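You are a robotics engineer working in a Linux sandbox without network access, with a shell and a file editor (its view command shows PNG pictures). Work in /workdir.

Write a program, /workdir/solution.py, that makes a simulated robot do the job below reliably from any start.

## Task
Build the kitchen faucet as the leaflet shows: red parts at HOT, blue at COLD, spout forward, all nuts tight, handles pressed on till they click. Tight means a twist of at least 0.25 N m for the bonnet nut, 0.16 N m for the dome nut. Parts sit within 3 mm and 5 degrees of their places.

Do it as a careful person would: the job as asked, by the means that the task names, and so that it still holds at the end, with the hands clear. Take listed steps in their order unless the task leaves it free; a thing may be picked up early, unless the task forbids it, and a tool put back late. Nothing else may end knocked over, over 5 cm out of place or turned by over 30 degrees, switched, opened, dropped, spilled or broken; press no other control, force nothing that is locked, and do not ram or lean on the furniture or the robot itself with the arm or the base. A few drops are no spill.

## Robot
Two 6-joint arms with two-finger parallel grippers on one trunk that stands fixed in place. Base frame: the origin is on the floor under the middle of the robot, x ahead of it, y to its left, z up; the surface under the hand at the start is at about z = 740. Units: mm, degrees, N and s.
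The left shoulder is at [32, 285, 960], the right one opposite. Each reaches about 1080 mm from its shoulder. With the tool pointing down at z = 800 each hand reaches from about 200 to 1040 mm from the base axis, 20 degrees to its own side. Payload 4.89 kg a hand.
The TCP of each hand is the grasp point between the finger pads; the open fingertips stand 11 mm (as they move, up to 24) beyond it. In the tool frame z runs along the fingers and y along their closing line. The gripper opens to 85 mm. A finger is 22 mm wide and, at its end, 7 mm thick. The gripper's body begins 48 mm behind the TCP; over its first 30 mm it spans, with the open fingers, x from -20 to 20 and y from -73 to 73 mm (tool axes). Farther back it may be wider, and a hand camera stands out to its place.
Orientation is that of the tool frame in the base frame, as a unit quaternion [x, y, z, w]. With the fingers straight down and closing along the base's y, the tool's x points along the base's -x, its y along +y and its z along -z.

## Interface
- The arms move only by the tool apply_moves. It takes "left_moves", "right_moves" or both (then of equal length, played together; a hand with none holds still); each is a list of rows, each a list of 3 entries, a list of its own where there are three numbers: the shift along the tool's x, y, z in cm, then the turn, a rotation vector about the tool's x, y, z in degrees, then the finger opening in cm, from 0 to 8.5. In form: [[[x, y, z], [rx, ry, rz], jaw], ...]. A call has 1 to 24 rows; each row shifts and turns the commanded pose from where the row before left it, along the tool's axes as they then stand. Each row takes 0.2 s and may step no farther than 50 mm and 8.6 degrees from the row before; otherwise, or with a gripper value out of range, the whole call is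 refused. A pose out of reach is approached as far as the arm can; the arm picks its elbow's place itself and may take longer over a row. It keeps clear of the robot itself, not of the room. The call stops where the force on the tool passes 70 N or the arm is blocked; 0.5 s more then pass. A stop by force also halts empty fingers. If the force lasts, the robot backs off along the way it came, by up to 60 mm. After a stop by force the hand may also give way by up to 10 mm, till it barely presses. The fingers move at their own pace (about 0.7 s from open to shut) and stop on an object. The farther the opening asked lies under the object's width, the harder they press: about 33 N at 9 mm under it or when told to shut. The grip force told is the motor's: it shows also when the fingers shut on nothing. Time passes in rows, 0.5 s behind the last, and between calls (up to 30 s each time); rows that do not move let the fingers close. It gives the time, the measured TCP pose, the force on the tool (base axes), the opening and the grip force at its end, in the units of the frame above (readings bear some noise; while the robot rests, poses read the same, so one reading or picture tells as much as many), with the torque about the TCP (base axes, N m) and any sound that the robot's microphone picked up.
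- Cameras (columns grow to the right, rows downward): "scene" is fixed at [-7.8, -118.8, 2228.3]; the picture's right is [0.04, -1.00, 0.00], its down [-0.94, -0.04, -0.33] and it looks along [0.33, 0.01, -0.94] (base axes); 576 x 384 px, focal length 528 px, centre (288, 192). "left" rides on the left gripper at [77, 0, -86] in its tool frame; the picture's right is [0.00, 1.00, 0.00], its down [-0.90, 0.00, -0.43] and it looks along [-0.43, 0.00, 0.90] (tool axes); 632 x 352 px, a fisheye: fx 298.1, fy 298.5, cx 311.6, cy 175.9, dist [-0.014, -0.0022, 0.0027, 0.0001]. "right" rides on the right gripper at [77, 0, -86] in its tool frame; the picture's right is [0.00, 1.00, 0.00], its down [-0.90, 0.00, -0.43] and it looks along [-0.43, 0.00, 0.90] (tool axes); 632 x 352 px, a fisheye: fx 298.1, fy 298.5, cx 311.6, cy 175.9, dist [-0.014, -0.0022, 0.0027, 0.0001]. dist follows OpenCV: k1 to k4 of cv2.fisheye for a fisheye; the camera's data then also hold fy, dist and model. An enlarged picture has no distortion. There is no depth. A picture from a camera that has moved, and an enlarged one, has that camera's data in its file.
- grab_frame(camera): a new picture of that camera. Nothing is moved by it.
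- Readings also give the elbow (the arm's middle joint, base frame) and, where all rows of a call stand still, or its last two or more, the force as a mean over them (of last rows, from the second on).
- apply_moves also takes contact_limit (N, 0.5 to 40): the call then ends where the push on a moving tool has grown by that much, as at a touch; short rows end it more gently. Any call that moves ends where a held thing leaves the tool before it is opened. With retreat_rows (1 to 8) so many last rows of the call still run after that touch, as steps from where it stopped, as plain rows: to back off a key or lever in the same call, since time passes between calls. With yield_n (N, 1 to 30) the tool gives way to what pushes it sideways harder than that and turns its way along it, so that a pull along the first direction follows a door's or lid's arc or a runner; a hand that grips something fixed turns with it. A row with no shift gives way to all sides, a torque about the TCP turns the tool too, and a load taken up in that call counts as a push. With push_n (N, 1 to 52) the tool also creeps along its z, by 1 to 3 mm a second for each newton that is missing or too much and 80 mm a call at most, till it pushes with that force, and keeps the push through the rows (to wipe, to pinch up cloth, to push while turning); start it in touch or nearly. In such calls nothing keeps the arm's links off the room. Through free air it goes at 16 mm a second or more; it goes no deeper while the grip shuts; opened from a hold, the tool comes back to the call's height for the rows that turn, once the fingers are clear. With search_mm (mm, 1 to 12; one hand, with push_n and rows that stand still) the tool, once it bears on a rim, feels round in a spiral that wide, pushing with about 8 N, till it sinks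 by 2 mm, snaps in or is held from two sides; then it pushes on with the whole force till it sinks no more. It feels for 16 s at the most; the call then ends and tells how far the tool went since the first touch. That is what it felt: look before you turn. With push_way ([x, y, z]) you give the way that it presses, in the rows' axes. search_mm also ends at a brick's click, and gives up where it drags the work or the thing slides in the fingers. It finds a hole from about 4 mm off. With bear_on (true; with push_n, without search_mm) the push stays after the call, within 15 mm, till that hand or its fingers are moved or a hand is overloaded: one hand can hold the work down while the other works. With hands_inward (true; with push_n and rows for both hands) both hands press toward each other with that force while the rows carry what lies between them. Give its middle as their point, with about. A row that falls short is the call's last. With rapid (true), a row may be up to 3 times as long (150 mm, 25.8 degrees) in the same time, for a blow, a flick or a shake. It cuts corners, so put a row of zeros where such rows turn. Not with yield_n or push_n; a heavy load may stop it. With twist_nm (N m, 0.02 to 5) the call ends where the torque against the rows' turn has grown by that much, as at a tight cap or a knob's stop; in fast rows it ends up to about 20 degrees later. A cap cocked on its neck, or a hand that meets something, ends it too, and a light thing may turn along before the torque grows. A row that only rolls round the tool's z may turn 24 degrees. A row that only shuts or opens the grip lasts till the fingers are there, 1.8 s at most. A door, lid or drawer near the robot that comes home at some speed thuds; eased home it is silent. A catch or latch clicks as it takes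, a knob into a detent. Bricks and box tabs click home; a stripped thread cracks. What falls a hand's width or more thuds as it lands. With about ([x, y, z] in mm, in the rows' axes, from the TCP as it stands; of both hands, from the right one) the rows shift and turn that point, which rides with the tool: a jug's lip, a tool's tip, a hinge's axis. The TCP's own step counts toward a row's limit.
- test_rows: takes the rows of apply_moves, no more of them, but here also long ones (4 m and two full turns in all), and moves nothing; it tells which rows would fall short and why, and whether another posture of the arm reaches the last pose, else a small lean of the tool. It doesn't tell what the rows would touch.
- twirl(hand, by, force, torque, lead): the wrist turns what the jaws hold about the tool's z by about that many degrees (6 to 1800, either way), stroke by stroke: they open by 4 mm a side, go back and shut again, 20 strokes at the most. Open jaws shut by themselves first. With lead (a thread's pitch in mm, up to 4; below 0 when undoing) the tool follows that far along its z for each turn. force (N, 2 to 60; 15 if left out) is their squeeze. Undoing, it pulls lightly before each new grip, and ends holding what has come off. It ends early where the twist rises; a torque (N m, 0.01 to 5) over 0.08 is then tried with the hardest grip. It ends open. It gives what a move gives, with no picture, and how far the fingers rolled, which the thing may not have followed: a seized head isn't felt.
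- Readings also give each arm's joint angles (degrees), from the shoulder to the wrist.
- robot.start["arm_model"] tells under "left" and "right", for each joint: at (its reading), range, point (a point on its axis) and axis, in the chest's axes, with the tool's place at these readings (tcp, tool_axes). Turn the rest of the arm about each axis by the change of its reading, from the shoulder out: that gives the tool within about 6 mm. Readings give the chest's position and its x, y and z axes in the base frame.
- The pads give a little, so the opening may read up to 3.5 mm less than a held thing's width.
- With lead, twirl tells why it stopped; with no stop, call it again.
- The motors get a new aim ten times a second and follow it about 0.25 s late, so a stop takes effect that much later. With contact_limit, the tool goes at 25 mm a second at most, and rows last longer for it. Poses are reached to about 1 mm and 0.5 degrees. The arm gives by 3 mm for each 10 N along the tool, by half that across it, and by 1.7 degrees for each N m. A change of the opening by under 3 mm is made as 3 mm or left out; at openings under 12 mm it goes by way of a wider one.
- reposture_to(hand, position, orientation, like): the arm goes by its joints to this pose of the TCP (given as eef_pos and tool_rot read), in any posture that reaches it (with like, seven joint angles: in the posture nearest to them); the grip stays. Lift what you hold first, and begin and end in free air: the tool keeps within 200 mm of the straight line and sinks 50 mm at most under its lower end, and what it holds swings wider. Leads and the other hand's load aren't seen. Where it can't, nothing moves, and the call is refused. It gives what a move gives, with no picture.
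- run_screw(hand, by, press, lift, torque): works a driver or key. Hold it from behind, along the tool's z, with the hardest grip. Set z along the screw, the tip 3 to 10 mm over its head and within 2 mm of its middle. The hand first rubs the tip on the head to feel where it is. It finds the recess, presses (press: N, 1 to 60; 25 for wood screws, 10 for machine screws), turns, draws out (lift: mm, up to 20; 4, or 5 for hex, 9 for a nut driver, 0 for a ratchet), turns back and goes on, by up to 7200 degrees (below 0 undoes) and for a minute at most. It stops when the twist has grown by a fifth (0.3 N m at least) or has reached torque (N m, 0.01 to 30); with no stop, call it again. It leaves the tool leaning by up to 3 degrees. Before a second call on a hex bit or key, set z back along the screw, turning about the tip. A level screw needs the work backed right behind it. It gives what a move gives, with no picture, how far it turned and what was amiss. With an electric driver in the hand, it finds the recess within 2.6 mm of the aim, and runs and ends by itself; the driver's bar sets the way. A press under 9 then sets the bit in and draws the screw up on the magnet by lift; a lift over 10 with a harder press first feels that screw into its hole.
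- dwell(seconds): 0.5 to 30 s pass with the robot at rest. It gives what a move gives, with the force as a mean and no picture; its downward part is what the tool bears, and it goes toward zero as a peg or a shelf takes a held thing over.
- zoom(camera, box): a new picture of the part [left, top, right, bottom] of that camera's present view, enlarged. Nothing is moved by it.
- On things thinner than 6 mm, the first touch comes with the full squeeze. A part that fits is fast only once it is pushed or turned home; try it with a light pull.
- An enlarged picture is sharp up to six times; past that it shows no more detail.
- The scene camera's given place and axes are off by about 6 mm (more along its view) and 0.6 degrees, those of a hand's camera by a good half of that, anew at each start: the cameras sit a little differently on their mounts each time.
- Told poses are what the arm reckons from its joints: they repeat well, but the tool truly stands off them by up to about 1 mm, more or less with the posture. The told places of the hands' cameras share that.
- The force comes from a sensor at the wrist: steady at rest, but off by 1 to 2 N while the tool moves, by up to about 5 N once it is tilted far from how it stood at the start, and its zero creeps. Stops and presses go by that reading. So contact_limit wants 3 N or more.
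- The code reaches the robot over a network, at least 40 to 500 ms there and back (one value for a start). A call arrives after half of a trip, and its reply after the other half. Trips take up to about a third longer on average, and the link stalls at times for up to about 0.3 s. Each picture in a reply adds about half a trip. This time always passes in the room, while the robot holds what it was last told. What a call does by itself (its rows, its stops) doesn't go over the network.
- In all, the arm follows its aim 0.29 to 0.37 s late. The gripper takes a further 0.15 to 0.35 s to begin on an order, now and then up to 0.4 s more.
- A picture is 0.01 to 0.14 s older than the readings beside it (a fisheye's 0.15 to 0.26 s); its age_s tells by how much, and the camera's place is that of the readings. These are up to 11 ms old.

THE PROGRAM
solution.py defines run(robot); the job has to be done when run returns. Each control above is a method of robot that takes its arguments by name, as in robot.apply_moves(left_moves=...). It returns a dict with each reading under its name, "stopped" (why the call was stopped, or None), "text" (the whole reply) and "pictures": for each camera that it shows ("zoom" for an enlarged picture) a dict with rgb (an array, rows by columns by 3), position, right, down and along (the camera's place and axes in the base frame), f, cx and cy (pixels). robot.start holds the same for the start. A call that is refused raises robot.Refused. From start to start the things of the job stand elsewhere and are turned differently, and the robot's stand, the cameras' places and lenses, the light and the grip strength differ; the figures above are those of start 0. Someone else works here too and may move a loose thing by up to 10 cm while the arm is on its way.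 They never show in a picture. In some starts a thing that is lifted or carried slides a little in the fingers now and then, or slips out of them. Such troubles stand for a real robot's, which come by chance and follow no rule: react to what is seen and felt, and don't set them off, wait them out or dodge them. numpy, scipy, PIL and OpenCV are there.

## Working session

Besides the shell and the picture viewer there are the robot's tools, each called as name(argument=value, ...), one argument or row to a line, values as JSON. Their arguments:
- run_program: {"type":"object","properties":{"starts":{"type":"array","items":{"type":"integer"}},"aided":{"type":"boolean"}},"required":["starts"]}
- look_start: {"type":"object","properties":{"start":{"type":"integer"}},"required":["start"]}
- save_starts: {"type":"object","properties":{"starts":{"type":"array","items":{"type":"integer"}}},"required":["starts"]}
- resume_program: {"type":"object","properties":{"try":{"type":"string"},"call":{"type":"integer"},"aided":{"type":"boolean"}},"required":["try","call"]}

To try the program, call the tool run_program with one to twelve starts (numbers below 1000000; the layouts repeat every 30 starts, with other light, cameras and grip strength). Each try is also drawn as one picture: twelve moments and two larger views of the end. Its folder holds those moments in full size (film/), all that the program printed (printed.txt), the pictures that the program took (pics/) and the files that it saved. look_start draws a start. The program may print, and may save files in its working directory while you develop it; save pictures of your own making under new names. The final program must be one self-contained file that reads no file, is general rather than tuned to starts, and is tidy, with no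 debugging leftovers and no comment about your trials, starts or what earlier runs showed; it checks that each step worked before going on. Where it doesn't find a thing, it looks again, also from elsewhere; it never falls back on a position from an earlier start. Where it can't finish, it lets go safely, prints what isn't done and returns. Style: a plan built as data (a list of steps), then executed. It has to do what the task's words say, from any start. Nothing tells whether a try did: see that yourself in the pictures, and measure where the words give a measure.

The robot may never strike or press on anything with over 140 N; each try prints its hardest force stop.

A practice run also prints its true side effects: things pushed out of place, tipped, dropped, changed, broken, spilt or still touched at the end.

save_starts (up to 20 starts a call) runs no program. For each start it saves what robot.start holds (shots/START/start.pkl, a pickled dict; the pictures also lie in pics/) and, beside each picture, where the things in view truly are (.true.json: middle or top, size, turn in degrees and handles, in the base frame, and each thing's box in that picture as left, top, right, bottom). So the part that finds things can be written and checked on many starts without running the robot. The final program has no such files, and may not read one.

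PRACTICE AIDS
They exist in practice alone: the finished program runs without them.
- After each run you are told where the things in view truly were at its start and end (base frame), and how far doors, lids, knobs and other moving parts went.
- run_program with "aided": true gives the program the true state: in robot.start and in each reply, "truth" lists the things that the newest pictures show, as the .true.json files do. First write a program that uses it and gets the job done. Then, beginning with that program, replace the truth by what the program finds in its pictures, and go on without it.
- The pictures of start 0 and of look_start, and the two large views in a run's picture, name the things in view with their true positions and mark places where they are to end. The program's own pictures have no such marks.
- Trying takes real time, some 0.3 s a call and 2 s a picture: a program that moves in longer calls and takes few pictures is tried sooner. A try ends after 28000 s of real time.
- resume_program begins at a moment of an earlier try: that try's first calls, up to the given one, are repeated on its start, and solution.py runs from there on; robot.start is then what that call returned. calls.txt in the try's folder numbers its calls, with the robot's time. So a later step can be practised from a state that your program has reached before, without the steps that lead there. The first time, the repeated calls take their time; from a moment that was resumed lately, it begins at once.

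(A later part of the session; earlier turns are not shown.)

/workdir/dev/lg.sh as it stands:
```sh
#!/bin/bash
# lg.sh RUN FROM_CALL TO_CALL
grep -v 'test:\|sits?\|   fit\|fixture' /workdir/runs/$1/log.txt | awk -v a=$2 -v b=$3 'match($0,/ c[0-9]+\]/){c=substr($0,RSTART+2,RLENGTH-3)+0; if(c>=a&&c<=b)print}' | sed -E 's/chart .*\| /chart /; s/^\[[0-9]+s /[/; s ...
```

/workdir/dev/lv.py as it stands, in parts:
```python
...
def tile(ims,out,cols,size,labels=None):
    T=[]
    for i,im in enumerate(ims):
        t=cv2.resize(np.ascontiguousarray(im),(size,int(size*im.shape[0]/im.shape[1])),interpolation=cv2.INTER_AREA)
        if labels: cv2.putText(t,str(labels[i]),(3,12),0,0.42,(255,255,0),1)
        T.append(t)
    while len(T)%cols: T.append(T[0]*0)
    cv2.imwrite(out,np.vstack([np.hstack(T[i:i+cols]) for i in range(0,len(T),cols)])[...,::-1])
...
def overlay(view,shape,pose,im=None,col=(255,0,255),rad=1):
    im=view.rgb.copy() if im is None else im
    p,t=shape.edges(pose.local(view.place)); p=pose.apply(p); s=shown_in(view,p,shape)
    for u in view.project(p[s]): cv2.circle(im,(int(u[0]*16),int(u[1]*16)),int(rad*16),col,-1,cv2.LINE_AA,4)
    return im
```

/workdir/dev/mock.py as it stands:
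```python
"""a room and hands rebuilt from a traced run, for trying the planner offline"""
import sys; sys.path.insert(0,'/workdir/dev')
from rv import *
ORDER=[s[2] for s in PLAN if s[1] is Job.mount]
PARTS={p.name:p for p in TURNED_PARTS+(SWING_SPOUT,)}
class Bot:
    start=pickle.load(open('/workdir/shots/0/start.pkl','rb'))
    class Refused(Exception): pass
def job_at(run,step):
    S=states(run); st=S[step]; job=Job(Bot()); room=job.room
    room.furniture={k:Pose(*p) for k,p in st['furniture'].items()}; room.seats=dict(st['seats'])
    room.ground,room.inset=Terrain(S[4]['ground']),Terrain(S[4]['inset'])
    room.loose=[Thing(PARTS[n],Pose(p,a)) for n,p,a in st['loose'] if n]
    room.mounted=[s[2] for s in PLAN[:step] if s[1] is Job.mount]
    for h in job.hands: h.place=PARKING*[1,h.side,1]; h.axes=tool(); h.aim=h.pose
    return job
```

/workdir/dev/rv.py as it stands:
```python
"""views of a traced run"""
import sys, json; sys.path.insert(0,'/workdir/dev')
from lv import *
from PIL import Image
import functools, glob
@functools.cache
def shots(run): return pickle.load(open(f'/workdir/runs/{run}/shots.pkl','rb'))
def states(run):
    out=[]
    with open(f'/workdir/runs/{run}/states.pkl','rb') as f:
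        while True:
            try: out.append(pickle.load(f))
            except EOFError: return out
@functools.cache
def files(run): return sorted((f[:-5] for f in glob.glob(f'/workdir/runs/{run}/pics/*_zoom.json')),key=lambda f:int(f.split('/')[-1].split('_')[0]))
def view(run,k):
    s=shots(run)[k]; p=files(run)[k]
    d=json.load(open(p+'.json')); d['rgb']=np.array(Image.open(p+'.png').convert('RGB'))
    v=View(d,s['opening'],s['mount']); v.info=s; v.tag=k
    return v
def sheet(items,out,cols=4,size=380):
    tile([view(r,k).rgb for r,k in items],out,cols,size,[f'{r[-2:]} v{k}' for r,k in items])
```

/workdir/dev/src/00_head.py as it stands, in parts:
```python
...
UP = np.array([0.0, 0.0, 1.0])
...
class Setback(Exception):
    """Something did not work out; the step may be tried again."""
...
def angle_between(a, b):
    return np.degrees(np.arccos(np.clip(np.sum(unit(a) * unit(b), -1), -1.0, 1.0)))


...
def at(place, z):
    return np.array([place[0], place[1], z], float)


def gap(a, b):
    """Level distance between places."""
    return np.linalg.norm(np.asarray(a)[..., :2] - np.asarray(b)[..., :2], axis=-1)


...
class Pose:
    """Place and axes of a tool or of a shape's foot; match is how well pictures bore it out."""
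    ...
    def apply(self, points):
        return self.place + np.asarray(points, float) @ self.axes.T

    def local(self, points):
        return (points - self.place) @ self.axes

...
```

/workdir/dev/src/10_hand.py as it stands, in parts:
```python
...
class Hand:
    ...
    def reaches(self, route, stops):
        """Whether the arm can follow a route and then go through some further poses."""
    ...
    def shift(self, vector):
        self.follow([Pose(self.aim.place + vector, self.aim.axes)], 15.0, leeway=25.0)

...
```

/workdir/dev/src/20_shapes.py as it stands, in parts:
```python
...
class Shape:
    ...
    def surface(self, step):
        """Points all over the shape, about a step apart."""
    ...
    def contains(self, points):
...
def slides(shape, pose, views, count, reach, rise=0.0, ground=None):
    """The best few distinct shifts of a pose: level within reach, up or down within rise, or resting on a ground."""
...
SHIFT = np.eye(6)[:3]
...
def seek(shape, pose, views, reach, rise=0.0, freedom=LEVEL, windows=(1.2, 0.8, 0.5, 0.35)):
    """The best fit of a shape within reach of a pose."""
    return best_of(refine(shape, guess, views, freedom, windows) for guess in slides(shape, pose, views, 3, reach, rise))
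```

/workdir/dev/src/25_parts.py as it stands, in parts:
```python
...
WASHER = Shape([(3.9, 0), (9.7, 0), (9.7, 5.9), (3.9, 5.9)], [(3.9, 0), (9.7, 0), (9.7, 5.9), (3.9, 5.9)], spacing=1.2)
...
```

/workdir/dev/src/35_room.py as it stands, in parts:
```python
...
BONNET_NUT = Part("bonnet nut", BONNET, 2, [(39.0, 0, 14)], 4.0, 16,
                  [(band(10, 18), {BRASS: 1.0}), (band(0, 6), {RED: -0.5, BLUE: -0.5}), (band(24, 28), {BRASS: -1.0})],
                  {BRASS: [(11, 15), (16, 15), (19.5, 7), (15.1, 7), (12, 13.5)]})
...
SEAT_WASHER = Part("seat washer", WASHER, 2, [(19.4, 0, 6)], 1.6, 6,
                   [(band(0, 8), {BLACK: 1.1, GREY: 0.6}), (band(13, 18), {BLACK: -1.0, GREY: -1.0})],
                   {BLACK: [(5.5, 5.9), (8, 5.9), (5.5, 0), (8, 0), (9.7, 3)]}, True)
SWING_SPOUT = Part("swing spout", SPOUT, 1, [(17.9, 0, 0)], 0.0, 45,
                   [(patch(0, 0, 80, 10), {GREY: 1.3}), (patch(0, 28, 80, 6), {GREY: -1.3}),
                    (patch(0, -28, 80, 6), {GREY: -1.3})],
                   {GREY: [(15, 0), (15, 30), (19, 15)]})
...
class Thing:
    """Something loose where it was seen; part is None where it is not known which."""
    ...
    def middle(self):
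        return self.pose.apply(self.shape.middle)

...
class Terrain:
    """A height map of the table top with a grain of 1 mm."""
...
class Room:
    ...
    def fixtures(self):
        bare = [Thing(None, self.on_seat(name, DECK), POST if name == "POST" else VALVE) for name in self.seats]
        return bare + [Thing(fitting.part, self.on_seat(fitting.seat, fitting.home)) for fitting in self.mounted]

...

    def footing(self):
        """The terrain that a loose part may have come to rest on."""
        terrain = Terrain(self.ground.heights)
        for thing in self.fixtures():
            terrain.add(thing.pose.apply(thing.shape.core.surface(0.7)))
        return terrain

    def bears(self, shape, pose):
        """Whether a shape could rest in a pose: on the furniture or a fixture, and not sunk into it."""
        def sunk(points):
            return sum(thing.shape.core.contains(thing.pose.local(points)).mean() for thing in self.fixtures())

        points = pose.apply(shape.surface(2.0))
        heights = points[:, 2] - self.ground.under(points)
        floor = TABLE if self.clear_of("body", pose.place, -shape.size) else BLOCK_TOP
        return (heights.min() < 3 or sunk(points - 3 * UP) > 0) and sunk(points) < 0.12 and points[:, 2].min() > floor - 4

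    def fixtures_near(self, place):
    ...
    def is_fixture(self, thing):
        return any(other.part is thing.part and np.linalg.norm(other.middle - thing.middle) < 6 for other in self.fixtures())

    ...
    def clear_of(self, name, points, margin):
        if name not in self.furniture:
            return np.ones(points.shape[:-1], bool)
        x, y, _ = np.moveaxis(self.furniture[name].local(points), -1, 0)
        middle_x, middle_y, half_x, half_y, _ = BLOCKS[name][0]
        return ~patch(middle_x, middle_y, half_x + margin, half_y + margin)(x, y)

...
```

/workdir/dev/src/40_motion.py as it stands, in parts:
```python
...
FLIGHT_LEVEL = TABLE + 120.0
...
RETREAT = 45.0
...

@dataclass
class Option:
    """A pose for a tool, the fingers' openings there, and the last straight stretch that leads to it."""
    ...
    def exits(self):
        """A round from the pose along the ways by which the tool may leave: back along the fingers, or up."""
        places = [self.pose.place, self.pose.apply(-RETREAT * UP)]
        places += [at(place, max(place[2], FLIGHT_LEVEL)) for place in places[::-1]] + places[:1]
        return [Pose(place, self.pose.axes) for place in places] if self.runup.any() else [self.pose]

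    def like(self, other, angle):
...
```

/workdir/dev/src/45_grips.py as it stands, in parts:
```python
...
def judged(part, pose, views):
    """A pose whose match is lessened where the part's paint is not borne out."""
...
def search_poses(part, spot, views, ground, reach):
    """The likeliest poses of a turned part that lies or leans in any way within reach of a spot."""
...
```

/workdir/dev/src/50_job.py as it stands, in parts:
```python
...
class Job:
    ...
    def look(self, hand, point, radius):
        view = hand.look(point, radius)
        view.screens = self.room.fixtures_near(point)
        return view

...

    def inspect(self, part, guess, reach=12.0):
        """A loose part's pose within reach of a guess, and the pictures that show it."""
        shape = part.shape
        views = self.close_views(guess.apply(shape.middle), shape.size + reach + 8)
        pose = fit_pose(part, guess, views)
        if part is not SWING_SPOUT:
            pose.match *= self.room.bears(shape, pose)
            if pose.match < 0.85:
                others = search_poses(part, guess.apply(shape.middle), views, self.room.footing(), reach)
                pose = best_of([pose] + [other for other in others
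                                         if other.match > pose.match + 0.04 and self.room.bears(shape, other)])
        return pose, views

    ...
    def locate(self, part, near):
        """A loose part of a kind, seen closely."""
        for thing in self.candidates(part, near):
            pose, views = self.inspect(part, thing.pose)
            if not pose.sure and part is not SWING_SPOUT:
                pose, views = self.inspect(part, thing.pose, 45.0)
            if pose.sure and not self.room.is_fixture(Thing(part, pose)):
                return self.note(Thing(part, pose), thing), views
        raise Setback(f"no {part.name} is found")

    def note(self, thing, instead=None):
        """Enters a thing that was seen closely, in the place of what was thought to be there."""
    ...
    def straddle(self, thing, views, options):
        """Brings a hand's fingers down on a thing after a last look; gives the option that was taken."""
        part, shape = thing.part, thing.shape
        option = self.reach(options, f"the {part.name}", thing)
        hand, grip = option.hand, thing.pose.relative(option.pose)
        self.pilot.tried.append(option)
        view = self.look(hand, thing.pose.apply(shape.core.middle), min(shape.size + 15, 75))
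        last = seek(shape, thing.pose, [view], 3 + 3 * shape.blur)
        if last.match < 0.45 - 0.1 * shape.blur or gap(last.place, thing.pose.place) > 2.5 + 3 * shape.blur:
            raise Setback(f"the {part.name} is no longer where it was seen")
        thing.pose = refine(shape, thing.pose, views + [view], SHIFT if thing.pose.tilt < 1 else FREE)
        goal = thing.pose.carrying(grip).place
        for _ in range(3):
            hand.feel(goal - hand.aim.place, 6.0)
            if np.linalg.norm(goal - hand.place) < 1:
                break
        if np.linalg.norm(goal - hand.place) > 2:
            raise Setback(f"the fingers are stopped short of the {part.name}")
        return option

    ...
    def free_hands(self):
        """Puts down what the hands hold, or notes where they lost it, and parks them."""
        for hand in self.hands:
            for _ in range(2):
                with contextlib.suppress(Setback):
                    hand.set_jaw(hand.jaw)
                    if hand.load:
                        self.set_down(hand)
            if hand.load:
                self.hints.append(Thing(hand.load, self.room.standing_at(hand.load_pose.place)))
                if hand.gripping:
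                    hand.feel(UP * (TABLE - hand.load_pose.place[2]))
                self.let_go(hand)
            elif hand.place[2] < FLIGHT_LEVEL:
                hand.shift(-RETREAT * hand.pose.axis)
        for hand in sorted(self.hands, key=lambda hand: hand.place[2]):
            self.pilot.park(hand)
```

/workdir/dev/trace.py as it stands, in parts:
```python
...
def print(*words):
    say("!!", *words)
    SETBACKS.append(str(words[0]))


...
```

View /tmp/a.png

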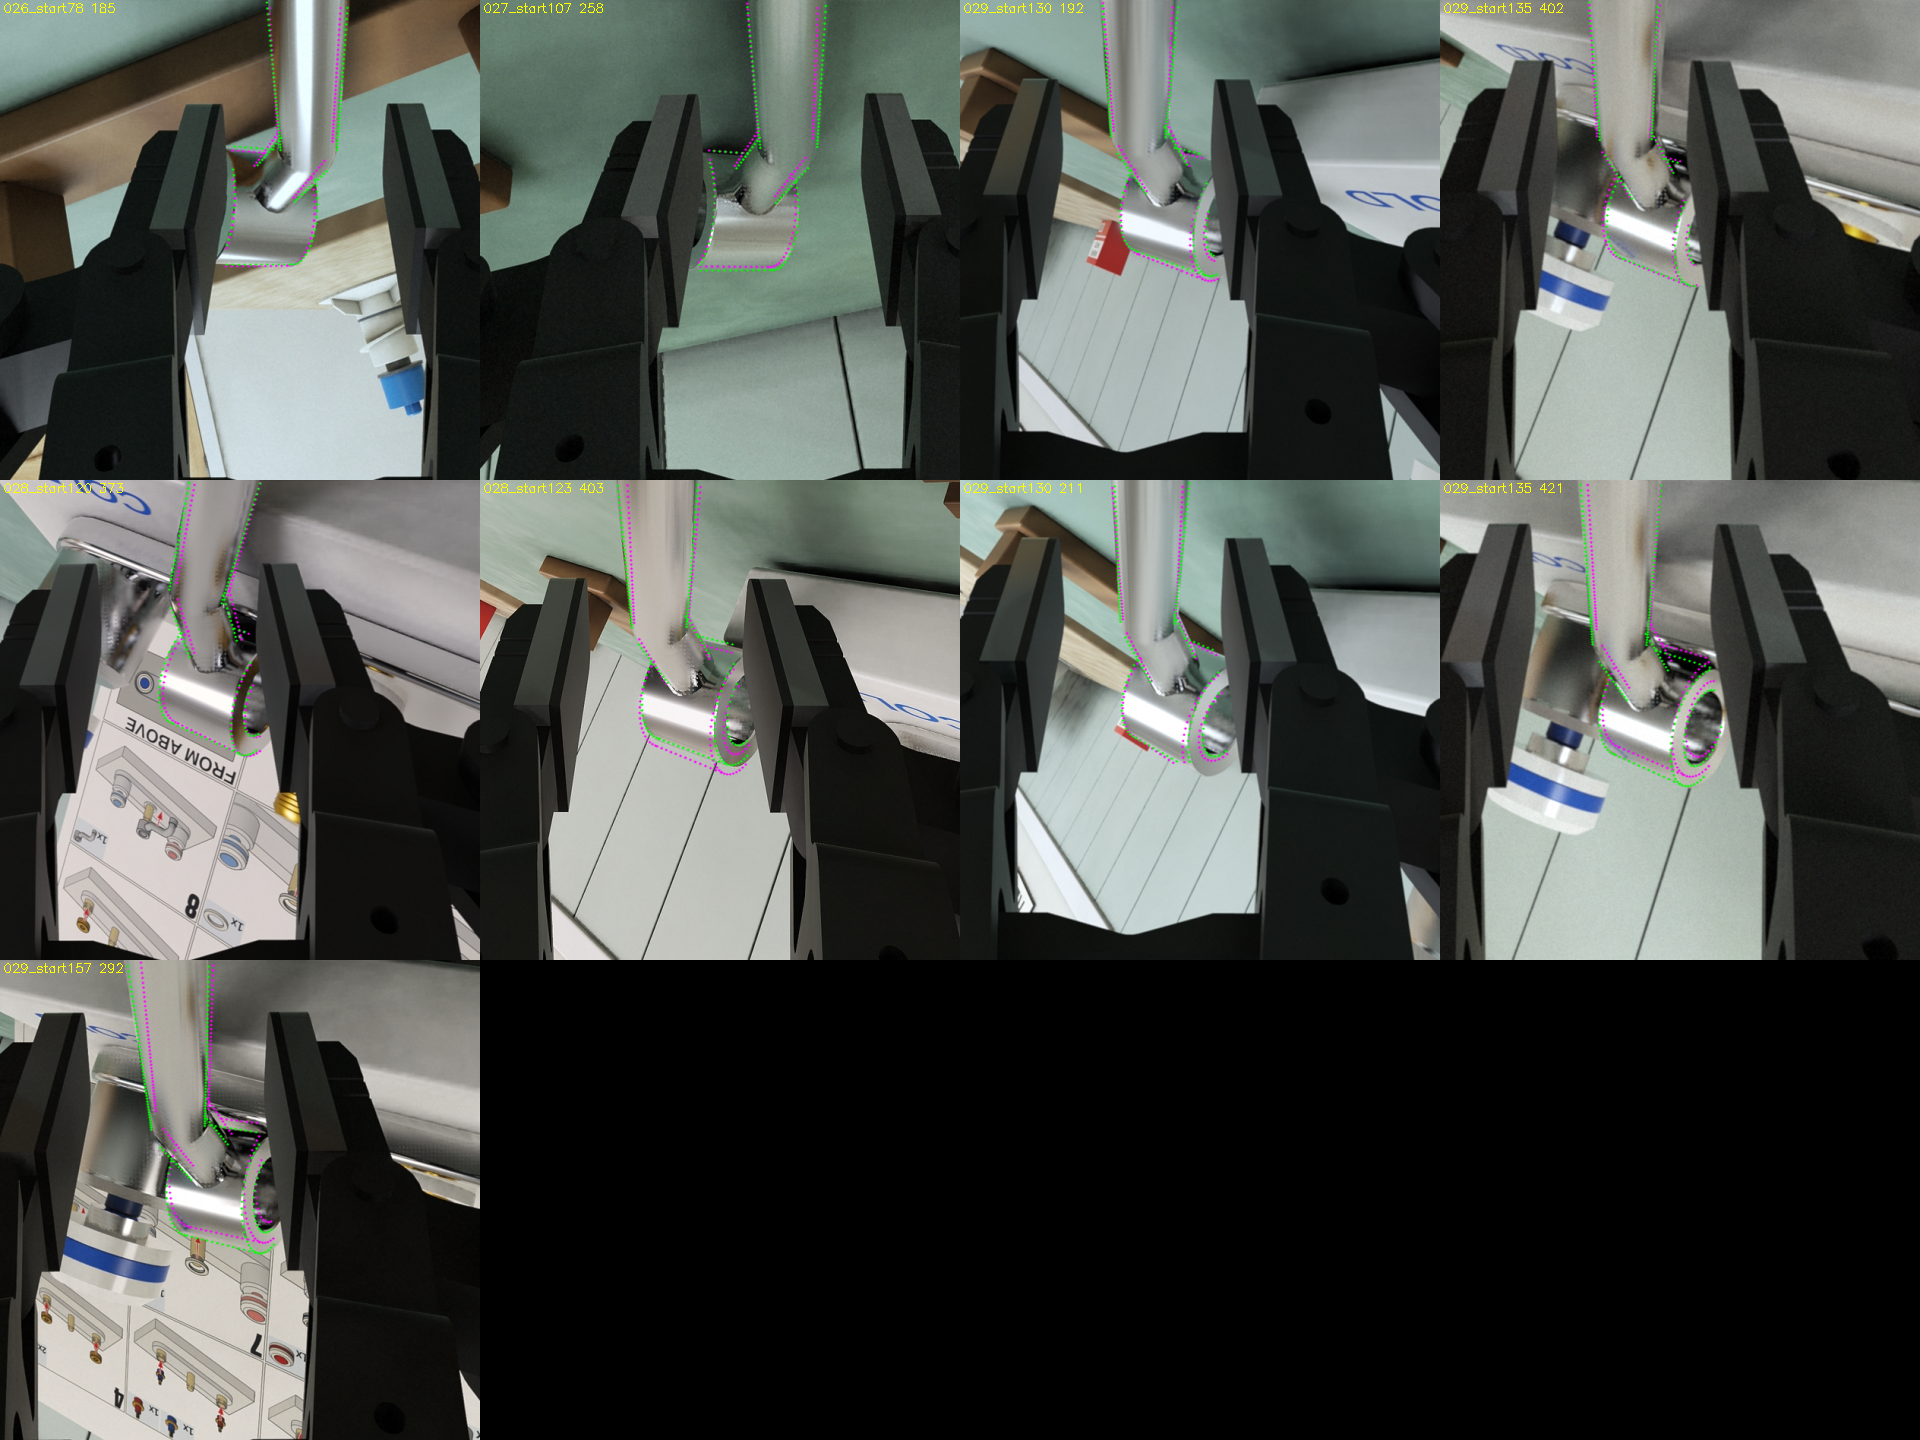

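```bash
cd /workdir; cat > /tmp/e.py <<'EOF'
import sys; sys.path.insert(0,'dev'); from edit import sub
sub('50_job.py',
('''        view = self.look(hand, thing.pose.apply(shape.core.middle), min(shape.size + 15, 75))
        last = seek(shape, thing.pose, [view], 3 + 3 * shape.blur)
        if last.match < 0.45 - 0.1 * shape.blur or gap(last.place, thing.pose.place) > 2.5 + 3 * shape.blur:
            raise Setback(f"the {part.name} is no longer where it was seen")
''','''        middle = thing.pose.apply(shape.core.middle)
        view = self.look(hand, middle, min(shape.size + 15, 75))
        grazing = part is SWING_SPOUT and angle_between(view.place - middle, UP) > 65
        last = thing.pose if grazing else seek(shape, thing.pose, [view], 3 + 3 * shape.blur)
        if last.match < 0.45 - 0.1 * shape.blur or gap(last.place, thing.pose.place) > 2.5 + 3 * shape.blur:
            raise Setback(f"the {part.name} is no longer where it was seen")
'''),
('''            elif hand.place[2] < FLIGHT_LEVEL:
                hand.shift(-RETREAT * hand.pose.axis)
''','''            elif hand.place[2] < FLIGHT_LEVEL and hand.reaches([], ways_out(hand.aim)[1:3]):
                hand.shift(-RETREAT * hand.pose.axis)
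'''),
('''            pose, views = self.inspect(part, thing.pose)
            if not pose.sure and part is not SWING_SPOUT:
                pose, views = self.inspect(part, thing.pose, 45.0)
            if pose.sure and not self.room.is_fixture(Thing(part, pose)):
                return self.note(Thing(part, pose), thing), views
''','''            with contextlib.suppress(Setback):
                pose, views = self.inspect(part, thing.pose)
                if not pose.sure and part is not SWING_SPOUT:
                    pose, views = self.inspect(part, thing.pose, 45.0)
                if pose.sure and not self.room.is_fixture(Thing(part, pose)):
                    return self.note(Thing(part, pose), thing), views
'''))
sub('40_motion.py',
('''        """A round from the pose along the ways by which the tool may leave: back along the fingers, or up."""
        places = [self.pose.place, self.pose.apply(-RETREAT * UP)]
        places += [at(place, max(place[2], FLIGHT_LEVEL)) for place in places[::-1]] + places[:1]
        return [Pose(place, self.pose.axes) for place in places] if self.runup.any() else [self.pose]
''','''        return ways_out(self.pose) if self.runup.any() else [self.pose]
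'''),
('''@dataclass
class Option:''','''def ways_out(pose):
    """A round from a pose along the ways by which the tool may leave it: back along the fingers, or up."""
    places = [pose.place, pose.apply(-RETREAT * UP)]
    places += [at(place, max(place[2], FLIGHT_LEVEL)) for place in places[::-1]] + places[:1]
    return [Pose(place, pose.axes) for place in places]


@dataclass
class Option:'''))
EOF
python3 /tmp/e.py; dev/lg.sh 029_start133 100 420 | cut -c1-330 | head -70
```

```text
[c101] grasp open 17.9 held [ 0.3 -0.4 26.6] m 0.72 slant 0 able ['left', 'right'] 
[c103] LET FALL seat washer row 8 [437.6 88.5 828.2]
[c104] !! mount the seat washer at HOT: the seat washer slipped out of the right hand
[c149] chart swing_spout[ 462 -464.]0.65 hot_handle[ 334 -314.]1.19 cold_handle[366 364.]1.20 bonnet_nut[ 540 -254.]0.96 bonnet_nut[350 110.]0.72 hot_
[c161] inspect [471.9 80.7 814.7] tilt 62.1 m 0.22 true [358.0, 100.0, 758.0] tilt 0 
[c161] sits False true [358.0, 100.0, 758.0] tilt 0 
[c168] inspect [417.9 245.4 739.8] tilt 0.0 m 0.96 true [418.0, 244.0, 743.0] tilt 0 
[c171] last [417.8 245.3 739.8] tilt 0.0 m 0.96 moved 0.2 v52 
[c172] straddle left [417.9 245.4 739.8] tilt 0.0 m 0.96 tool [417.8 245.3 766.4] yaw -15 tilt 0 jaw 33 v52 
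[c174] grasp open 17.6 held [-0.1 1.3 26.6] m 0.70 slant 0 able ['left', 'right'] 
[c179] seat [492.2 80 790 ] yaw -30 v54 
[c181] watch [491.4 80.1 817.4] tilt 0.2 m 0.74 held [ 0.2 1.1 26.6] v55 
[c184] watch [492.4 79.6 813.3] tilt 0.2 m 0.75 held [-0 0.7 26.6] v56 
[c184] lower ok [492.4 79.6 813.3] 
[c192] sits True true [493.0, 79.0, 797.0] tilt 0 
[c192] == mount the seat washer at COLD
[c198] inspect [441.2 79.8 773.1] tilt 0.0 m 0.00 true [493.0, 79.0, 797.0] tilt 0 
[c204] inspect [441.4 80.2 777.6] tilt 0.0 m 0.00 true [493.0, 79.0, 797.0] tilt 0 (cpu 8)
[c241] chart swing_spout[ 464 -460.]0.71 hot_handle[ 334 -314.]1.18 cold_handle[366 364.]1.19 bonnet_nut[ 540 -254.]0.97 bonnet_nut[350 110.]0.71 hot_
[c247] inspect [444 79.9 770.9] tilt 0.0 m 0.00 true [493.0, 79.0, 797.0] tilt 0 
[c253] inspect [444 79.8 770.5] tilt 0.0 m 0.00 true [493.0, 79.0, 797.0] tilt 0 (cpu 9)
[c259] inspect [492.4 78.9 787.8] tilt 11.8 m 0.00 true [493.0, 79.0, 797.0] tilt 0 (cpu 15)
[c265] inspect [564.2 -53.9 776.5] tilt 55.1 m 0.21 true [493.0, 79.0, 797.0] tilt 0 (cpu 15)
[c271] inspect [ 497.1 -124.1 789.6] tilt 0.0 m 0.00 true [493.0, 79.0, 797.0] tilt 0 (cpu 14)
[c309] chart swing_spout[ 461 -463.]0.65 hot_handle[ 336 -314.]1.18 cold_handle[366 364.]1.20 bonnet_nut[ 538 -254.]0.96 bonnet_nut[350 110.]0.72 hot_
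[c315] inspect [443.9 80 771 ] tilt 0.0 m 0.00 true [493.0, 79.0, 797.0] tilt 0 
[c321] inspect [443.7 80.1 770.6] tilt 0.0 m 0.00 true [493.0, 79.0, 797.0] tilt 0 (cpu 9)
[c327] inspect [ 307.8 -146.6 752.6] tilt 43.5 m 0.22 true [358.0, 100.0, 758.0] tilt 0 
[c333] inspect [ 301.9 -147.2 759.4] tilt 75.9 m 0.10 true [358.0, 100.0, 758.0] tilt 0 (cpu 8)
[c339] inspect [307.9 -77.1 755 ] tilt 45.2 m 0.27 true [358.0, 100.0, 758.0] tilt 0 
[c345] inspect [308.5 -76.4 753.9] tilt 35.0 m 0.18 true [358.0, 100.0, 758.0] tilt 0 (cpu 8)
[c351] inspect [ 464.2 -262.1 747.6] tilt 70.6 m 0.35 true [493.0, 79.0, 797.0] tilt 0 
[c357] inspect [ 454.1 -280.4 748.3] tilt 51.8 m 0.30 true [493.0, 79.0, 797.0] tilt 0 (cpu 9)
[c363] inspect [ 337.2 -316.9 743.7] tilt 0.0 m 0.00 true [358.0, 100.0, 758.0] tilt 0 
[c369] inspect [ 338.1 -317.2 748.8] tilt 0.0 m 0.00 true [358.0, 100.0, 758.0] tilt 0 (cpu 8)
[c375] inspect [ 539.6 -255 743.6] tilt 39.4 m 0.33 true [493.0, 79.0, 797.0] tilt 0 
[c381] inspect [ 536.5 -257.5 745.2] tilt 68.7 m 0.30 true [493.0, 79.0, 797.0] tilt 0 
[c388] inspect [351.5 108.3 744.1] tilt 6.5 m 0.00 true [358.0, 100.0, 758.0] tilt 0 
[c394] inspect [351.2 107.6 743.4] tilt 0.0 m 0.00 true [358.0, 100.0, 758.0] tilt 0 (cpu 8)
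[c401] inspect [ 637.8 -228.8 747.3] tilt 0.0 m 0.00 true [493.0, 79.0, 797.0] tilt 0 
[c407] inspect [ 642.7 -220 739.6] tilt 0.0 m 0.00 true [493.0, 79.0, 797.0] tilt 0 
[c414] inspect [513.4 218.9 746.8] tilt 9.7 m 0.00 true [493.0, 79.0, 797.0] tilt 0 
[c420] inspect [510.5 219.7 752.2] tilt 75.2 m 0.28 true [493.0, 79.0, 797.0] tilt 0 
```

```bash
cd /workdir; cat > /tmp/e.py <<'EOF'
import sys; sys.path.insert(0,'dev'); from edit import sub
sub('35_room.py',
('''    def footing(self):
        """The terrain that a loose part may have come to rest on."""
        terrain = Terrain(self.ground.heights)
        for thing in self.fixtures():
''','''    def footing(self, props):
        """The terrain that a loose part may have come to rest on, with some further things as props."""
        terrain = Terrain(self.ground.heights)
        for thing in self.fixtures() + props:
'''),
('''    def bears(self, shape, pose):
        """Whether a shape could rest in a pose: on the furniture or a fixture, and not sunk into it."""
        def sunk(points):
            return sum(thing.shape.core.contains(thing.pose.local(points)).mean() for thing in self.fixtures())
''','''    def bears(self, shape, pose, props):
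        """Whether a shape could rest in a pose: on the furniture, a fixture or a prop, and not sunk into it."""
        def sunk(points):
            return sum(thing.shape.core.contains(thing.pose.local(points)).mean() for thing in self.fixtures() + props)
'''))
sub('50_job.py',
('''    def inspect(self, part, guess, reach=12.0):
        """A loose part's pose within reach of a guess, and the pictures that show it."""
        shape = part.shape
''','''    def inspect(self, part, guess, reach, *props):
        """A loose part's pose within reach of a guess, where it may also rest on props, and the pictures that show it."""
        shape, props = part.shape, list(props)
'''),
('''            pose.match *= self.room.bears(shape, pose)
''','''            pose.match *= self.room.bears(shape, pose, props)
'''),
('''views, self.room.footing(), reach)''','''views, self.room.footing(props), reach)'''),
('''self.room.bears(shape, other)])''','''self.room.bears(shape, other, props)])'''),
('''            with contextlib.suppress(Setback):
                pose, views = self.inspect(part, thing.pose)
                if not pose.sure and part is not SWING_SPOUT:
                    pose, views = self.inspect(part, thing.pose, 45.0)
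                if pose.sure and not self.room.is_fixture(Thing(part, pose)):
                    return self.note(Thing(part, pose), thing), views
''','''            searches = [[12.0]] if part is SWING_SPOUT else [[12.0], [45.0]]
            if thing.part not in (None, part):
                searches.append([30.0, thing])
            with contextlib.suppress(Setback):
                for search in searches:
                    pose, views = self.inspect(part, thing.pose, *search)
                    if pose.sure and not self.room.is_fixture(Thing(part, pose)):
                        return self.note(Thing(part, pose), None if thing in search else thing), views
'''))
EOF
python3 /tmp/e.py; grep -n "bears\|footing\|inspect(" dev/src/*.py | cut -c1-170; grep -E "^(38[0-9]|39[0-4]) view" runs/029_start133/moves.txt
```

```text
dev/src/35_room.py:157:    def footing(self, props):
dev/src/35_room.py:164:    def bears(self, shape, pose, props):
dev/src/50_job.py:82:    def inspect(self, part, guess, reach, *props):
dev/src/50_job.py:88:            pose.match *= self.room.bears(shape, pose, props)
dev/src/50_job.py:90:                others = search_poses(part, guess.apply(shape.middle), views, self.room.footing(props), reach)
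dev/src/50_job.py:92:                                         if other.match > pose.match + 0.04 and self.room.bears(shape, other, props)])
dev/src/50_job.py:106:            pose, _ = self.inspect(part, self.room.on_seat(seat, DECK), 72.0)
dev/src/50_job.py:120:                    pose, views = self.inspect(part, thing.pose, *search)
dev/src/50_job.py:148:            pose, _ = self.inspect(part, goal, 30.0)
381 view 120 right place [ 534.3 -310.2  860.5] aim [ 534.9 -310.8  860.4]
385 view 121 left place [408.  114.3 858.8] aim [408.2 113.3 858.8]
388 view 122 left place [318.5  62.8 860.2] aim [318.3  61.6 860.1]
391 view 123 left place [319.4  63.5 860.1] aim [319.2  62.2 860. ]
394 view 124 left place [407.5 114.4 860.1] aim [407.4 113.1 860.1]
```

```bash
cd /workdir; cat > dev/t_prop.py <<'EOF'
import sys; sys.path.insert(0,'/workdir/dev')
from mock import *
run='029_start133'
job=job_at(run,5)
nut=min((t for t in job.room.loose if t.part is BONNET_NUT),key=lambda t:gap(t.middle,[350,110]))
print(nut.pose.place)
for ks in ((121,122),(123,124)):
    V=[view(run,k) for k in ks]
    job.close_views=lambda *a:V
    p,_=job.inspect(SEAT_WASHER,nut.pose,30.0,nut)
    print(p.place,p.tilt,p.match)
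tile([overlay(v,WASHER,p) for v in V],'/tmp/a.png',2,500)
th=job.note(Thing(SEAT_WASHER,p)); print([ (t.part.name,t.middle.round()) for t in job.room.loose if gap(t.middle,p.place)<40])
EOF
python3 dev/t_prop.py
```

```text
[350. 110. 740.]
[351.52 108.34 744.13] 6.517429841272808 0.0
[351.21 107.55 743.42] 0.0 0.0
[('seat washer', array([351., 108., 746.]))]
```

View /tmp/a.png

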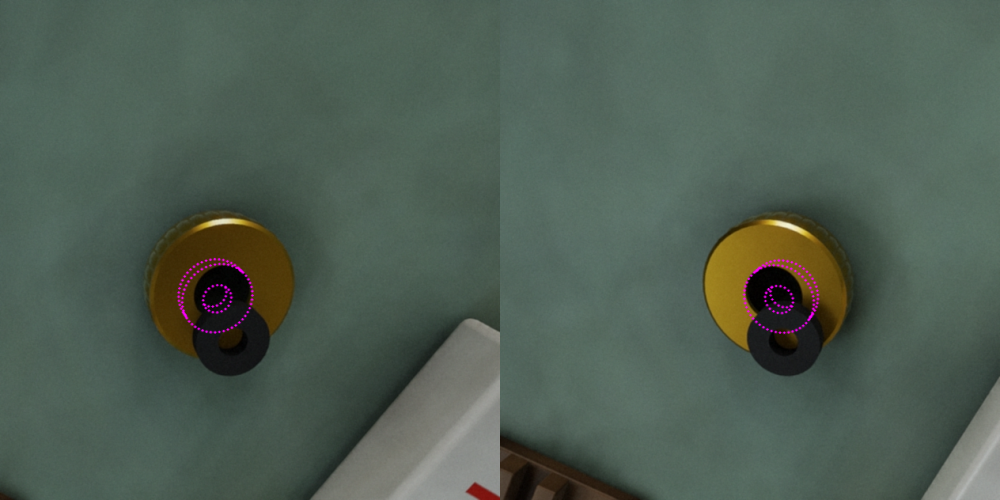

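```bash
cd /workdir; cat >> dev/t_prop.py <<'EOF'
P=search_poses(SEAT_WASHER,nut.pose.apply(WASHER.middle),V,job.room.footing([nut]),30)
for p in sorted(P,key=lambda p:-p.match)[:5]: print(p.place,p.tilt,p.match,job.room.bears(WASHER,p,[nut]))
g=Pose(np.array([358,100,755.]))
p=seek(WASHER,g,V,4,2,SHIFT); print(p.place,p.match,judged(SEAT_WASHER,p,V).match,job.room.bears(WASHER,p,[nut]))
print([(s.place,s.match) for s in slides(WASHER,Pose(np.array([350,110,755.])),V,3,30,0,job.room.footing([nut]))])
EOF
python3 dev/t_prop.py
```

```text
[350. 110. 740.]
[351.52 108.34 744.13] 6.517429841272808 0.0
[351.21 107.55 743.42] 0.0 0.0
[('seat washer', array([351., 108., 746.]))]
[358.07 101.35 754.31] 0.0 0.913974777945366 False
[358.07 101.35 754.31] 0.0 0.913974777945366 False
[358.07 101.35 754.31] 0.0 0.913974777945366 False
[358.07 101.35 754.31] 0.0 0.913974777945366 False
[358.07 101.35 754.31] 0.0 0.913974777945366 False
[358.07 101.35 754.3 ] 0.913974777945366 0.913974777945366 False
[(array([358.4, 100.8, 755. ]), 0.6671638488769531), (array([352. , 108.8, 755. ]), 0.4656260183879307), (array([360. , 105.6, 755. ]), 0.4367679698126657)]
```

```bash
cd /workdir; cat > /tmp/e.py <<'EOF'
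import sys; sys.path.insert(0,'dev'); from edit import sub
sub('35_room.py',
('''        return (heights.min() < 3 or sunk(points - 3 * UP) > 0) and sunk(points) < 0.12 and points[:, 2].min() > floor - 4
''','''        resting = heights.min() < 3 or any(sunk(points - depth * UP) for depth in (1, 2, 3))
        return resting and sunk(points) < 0.12 and points[:, 2].min() > floor - 4
'''))
EOF
python3 /tmp/e.py; python3 dev/t_prop.py | head -4; cp -r dev/src /tmp/src_bak9; python3 dev/build.py trace; tail -5 solution.py | cut -c1-150; grep -c "LET FALL" solution.py; cat dev/build.py
```

```text
[350. 110. 740.]
[351.52 108.34 744.13] 6.517429841272808 0.0
[351.21 107.55 743.42] 0.0 0.0
[('seat washer', array([351., 108., 746.]))]
2070 lines
    except Exception:
        say(traceback.format_exc())
        _print(traceback.format_exc()[-700:])
    pickle.dump(SHOTS, open("shots.pkl", "wb"))
    _print(f"{len(SETBACKS) - 1} setbacks; {SETBACKS[-1][:60] if SETBACKS else ''}; real {time.time() - began:.0f} cpu {time.process_time():.0f} MB {r
0
import glob, sys
text = "".join(open(f).read() for f in sorted(glob.glob("/workdir/dev/src/*.py")))
for extra in sys.argv[1:]:
    text += f"\n{extra}\n" if "=" in extra else open(f"/workdir/dev/{extra}.py").read()
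compile(text, "solution.py", "exec")
open("/workdir/solution.py", "w").write(text)
print(len(text.splitlines()), "lines")
```

```bash
cd /workdir; cat >> dev/t_prop.py <<'EOF'
pts=p.apply(WASHER.surface(2.0))
for d in (0,1,2,3): print(d,nut.shape.core.contains(nut.pose.local(pts-d*UP)).mean())
print(job.room.clear_of("body",p.place,-WASHER.size), nut.pose.place)
EOF
python3 dev/t_prop.py | tail -7
```

```text
[358.07 101.35 754.3 ] 0.913974777945366 0.913974777945366 False
[(array([358.4, 100.8, 755. ]), 0.6671638488769531), (array([352. , 108.8, 755. ]), 0.4656260183879307), (array([360. , 105.6, 755. ]), 0.4367679698126657)]
0 0.2794871794871795
1 0.09487179487179487
2 0.2
3 0.12307692307692308
True [350. 110. 740.]
```

```bash
cd /workdir; cat > /tmp/e.py <<'EOF'
import sys; sys.path.insert(0,'dev'); from edit import sub
sub('35_room.py',
('''        return resting and sunk(points) < 0.12 and''','''        return resting and sunk(points + UP) < 0.12 and'''))
EOF
python3 /tmp/e.py; python3 dev/t_prop.py | head -4; rm -rf /tmp/src_bak9; cp -r dev/src /tmp/src_bak9; python3 dev/build.py trace; df -h /workdir | tail -1
```

```text
[350. 110. 740.]
[358.15 101.53 754.78] 0.0 0.9500607507960446
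[358.07 101.35 754.31] 0.0 0.913974777945366
[('seat washer', array([358., 101., 757.]))]
2070 lines
/dev/vda        252G  9.2G   73G  12% /
```

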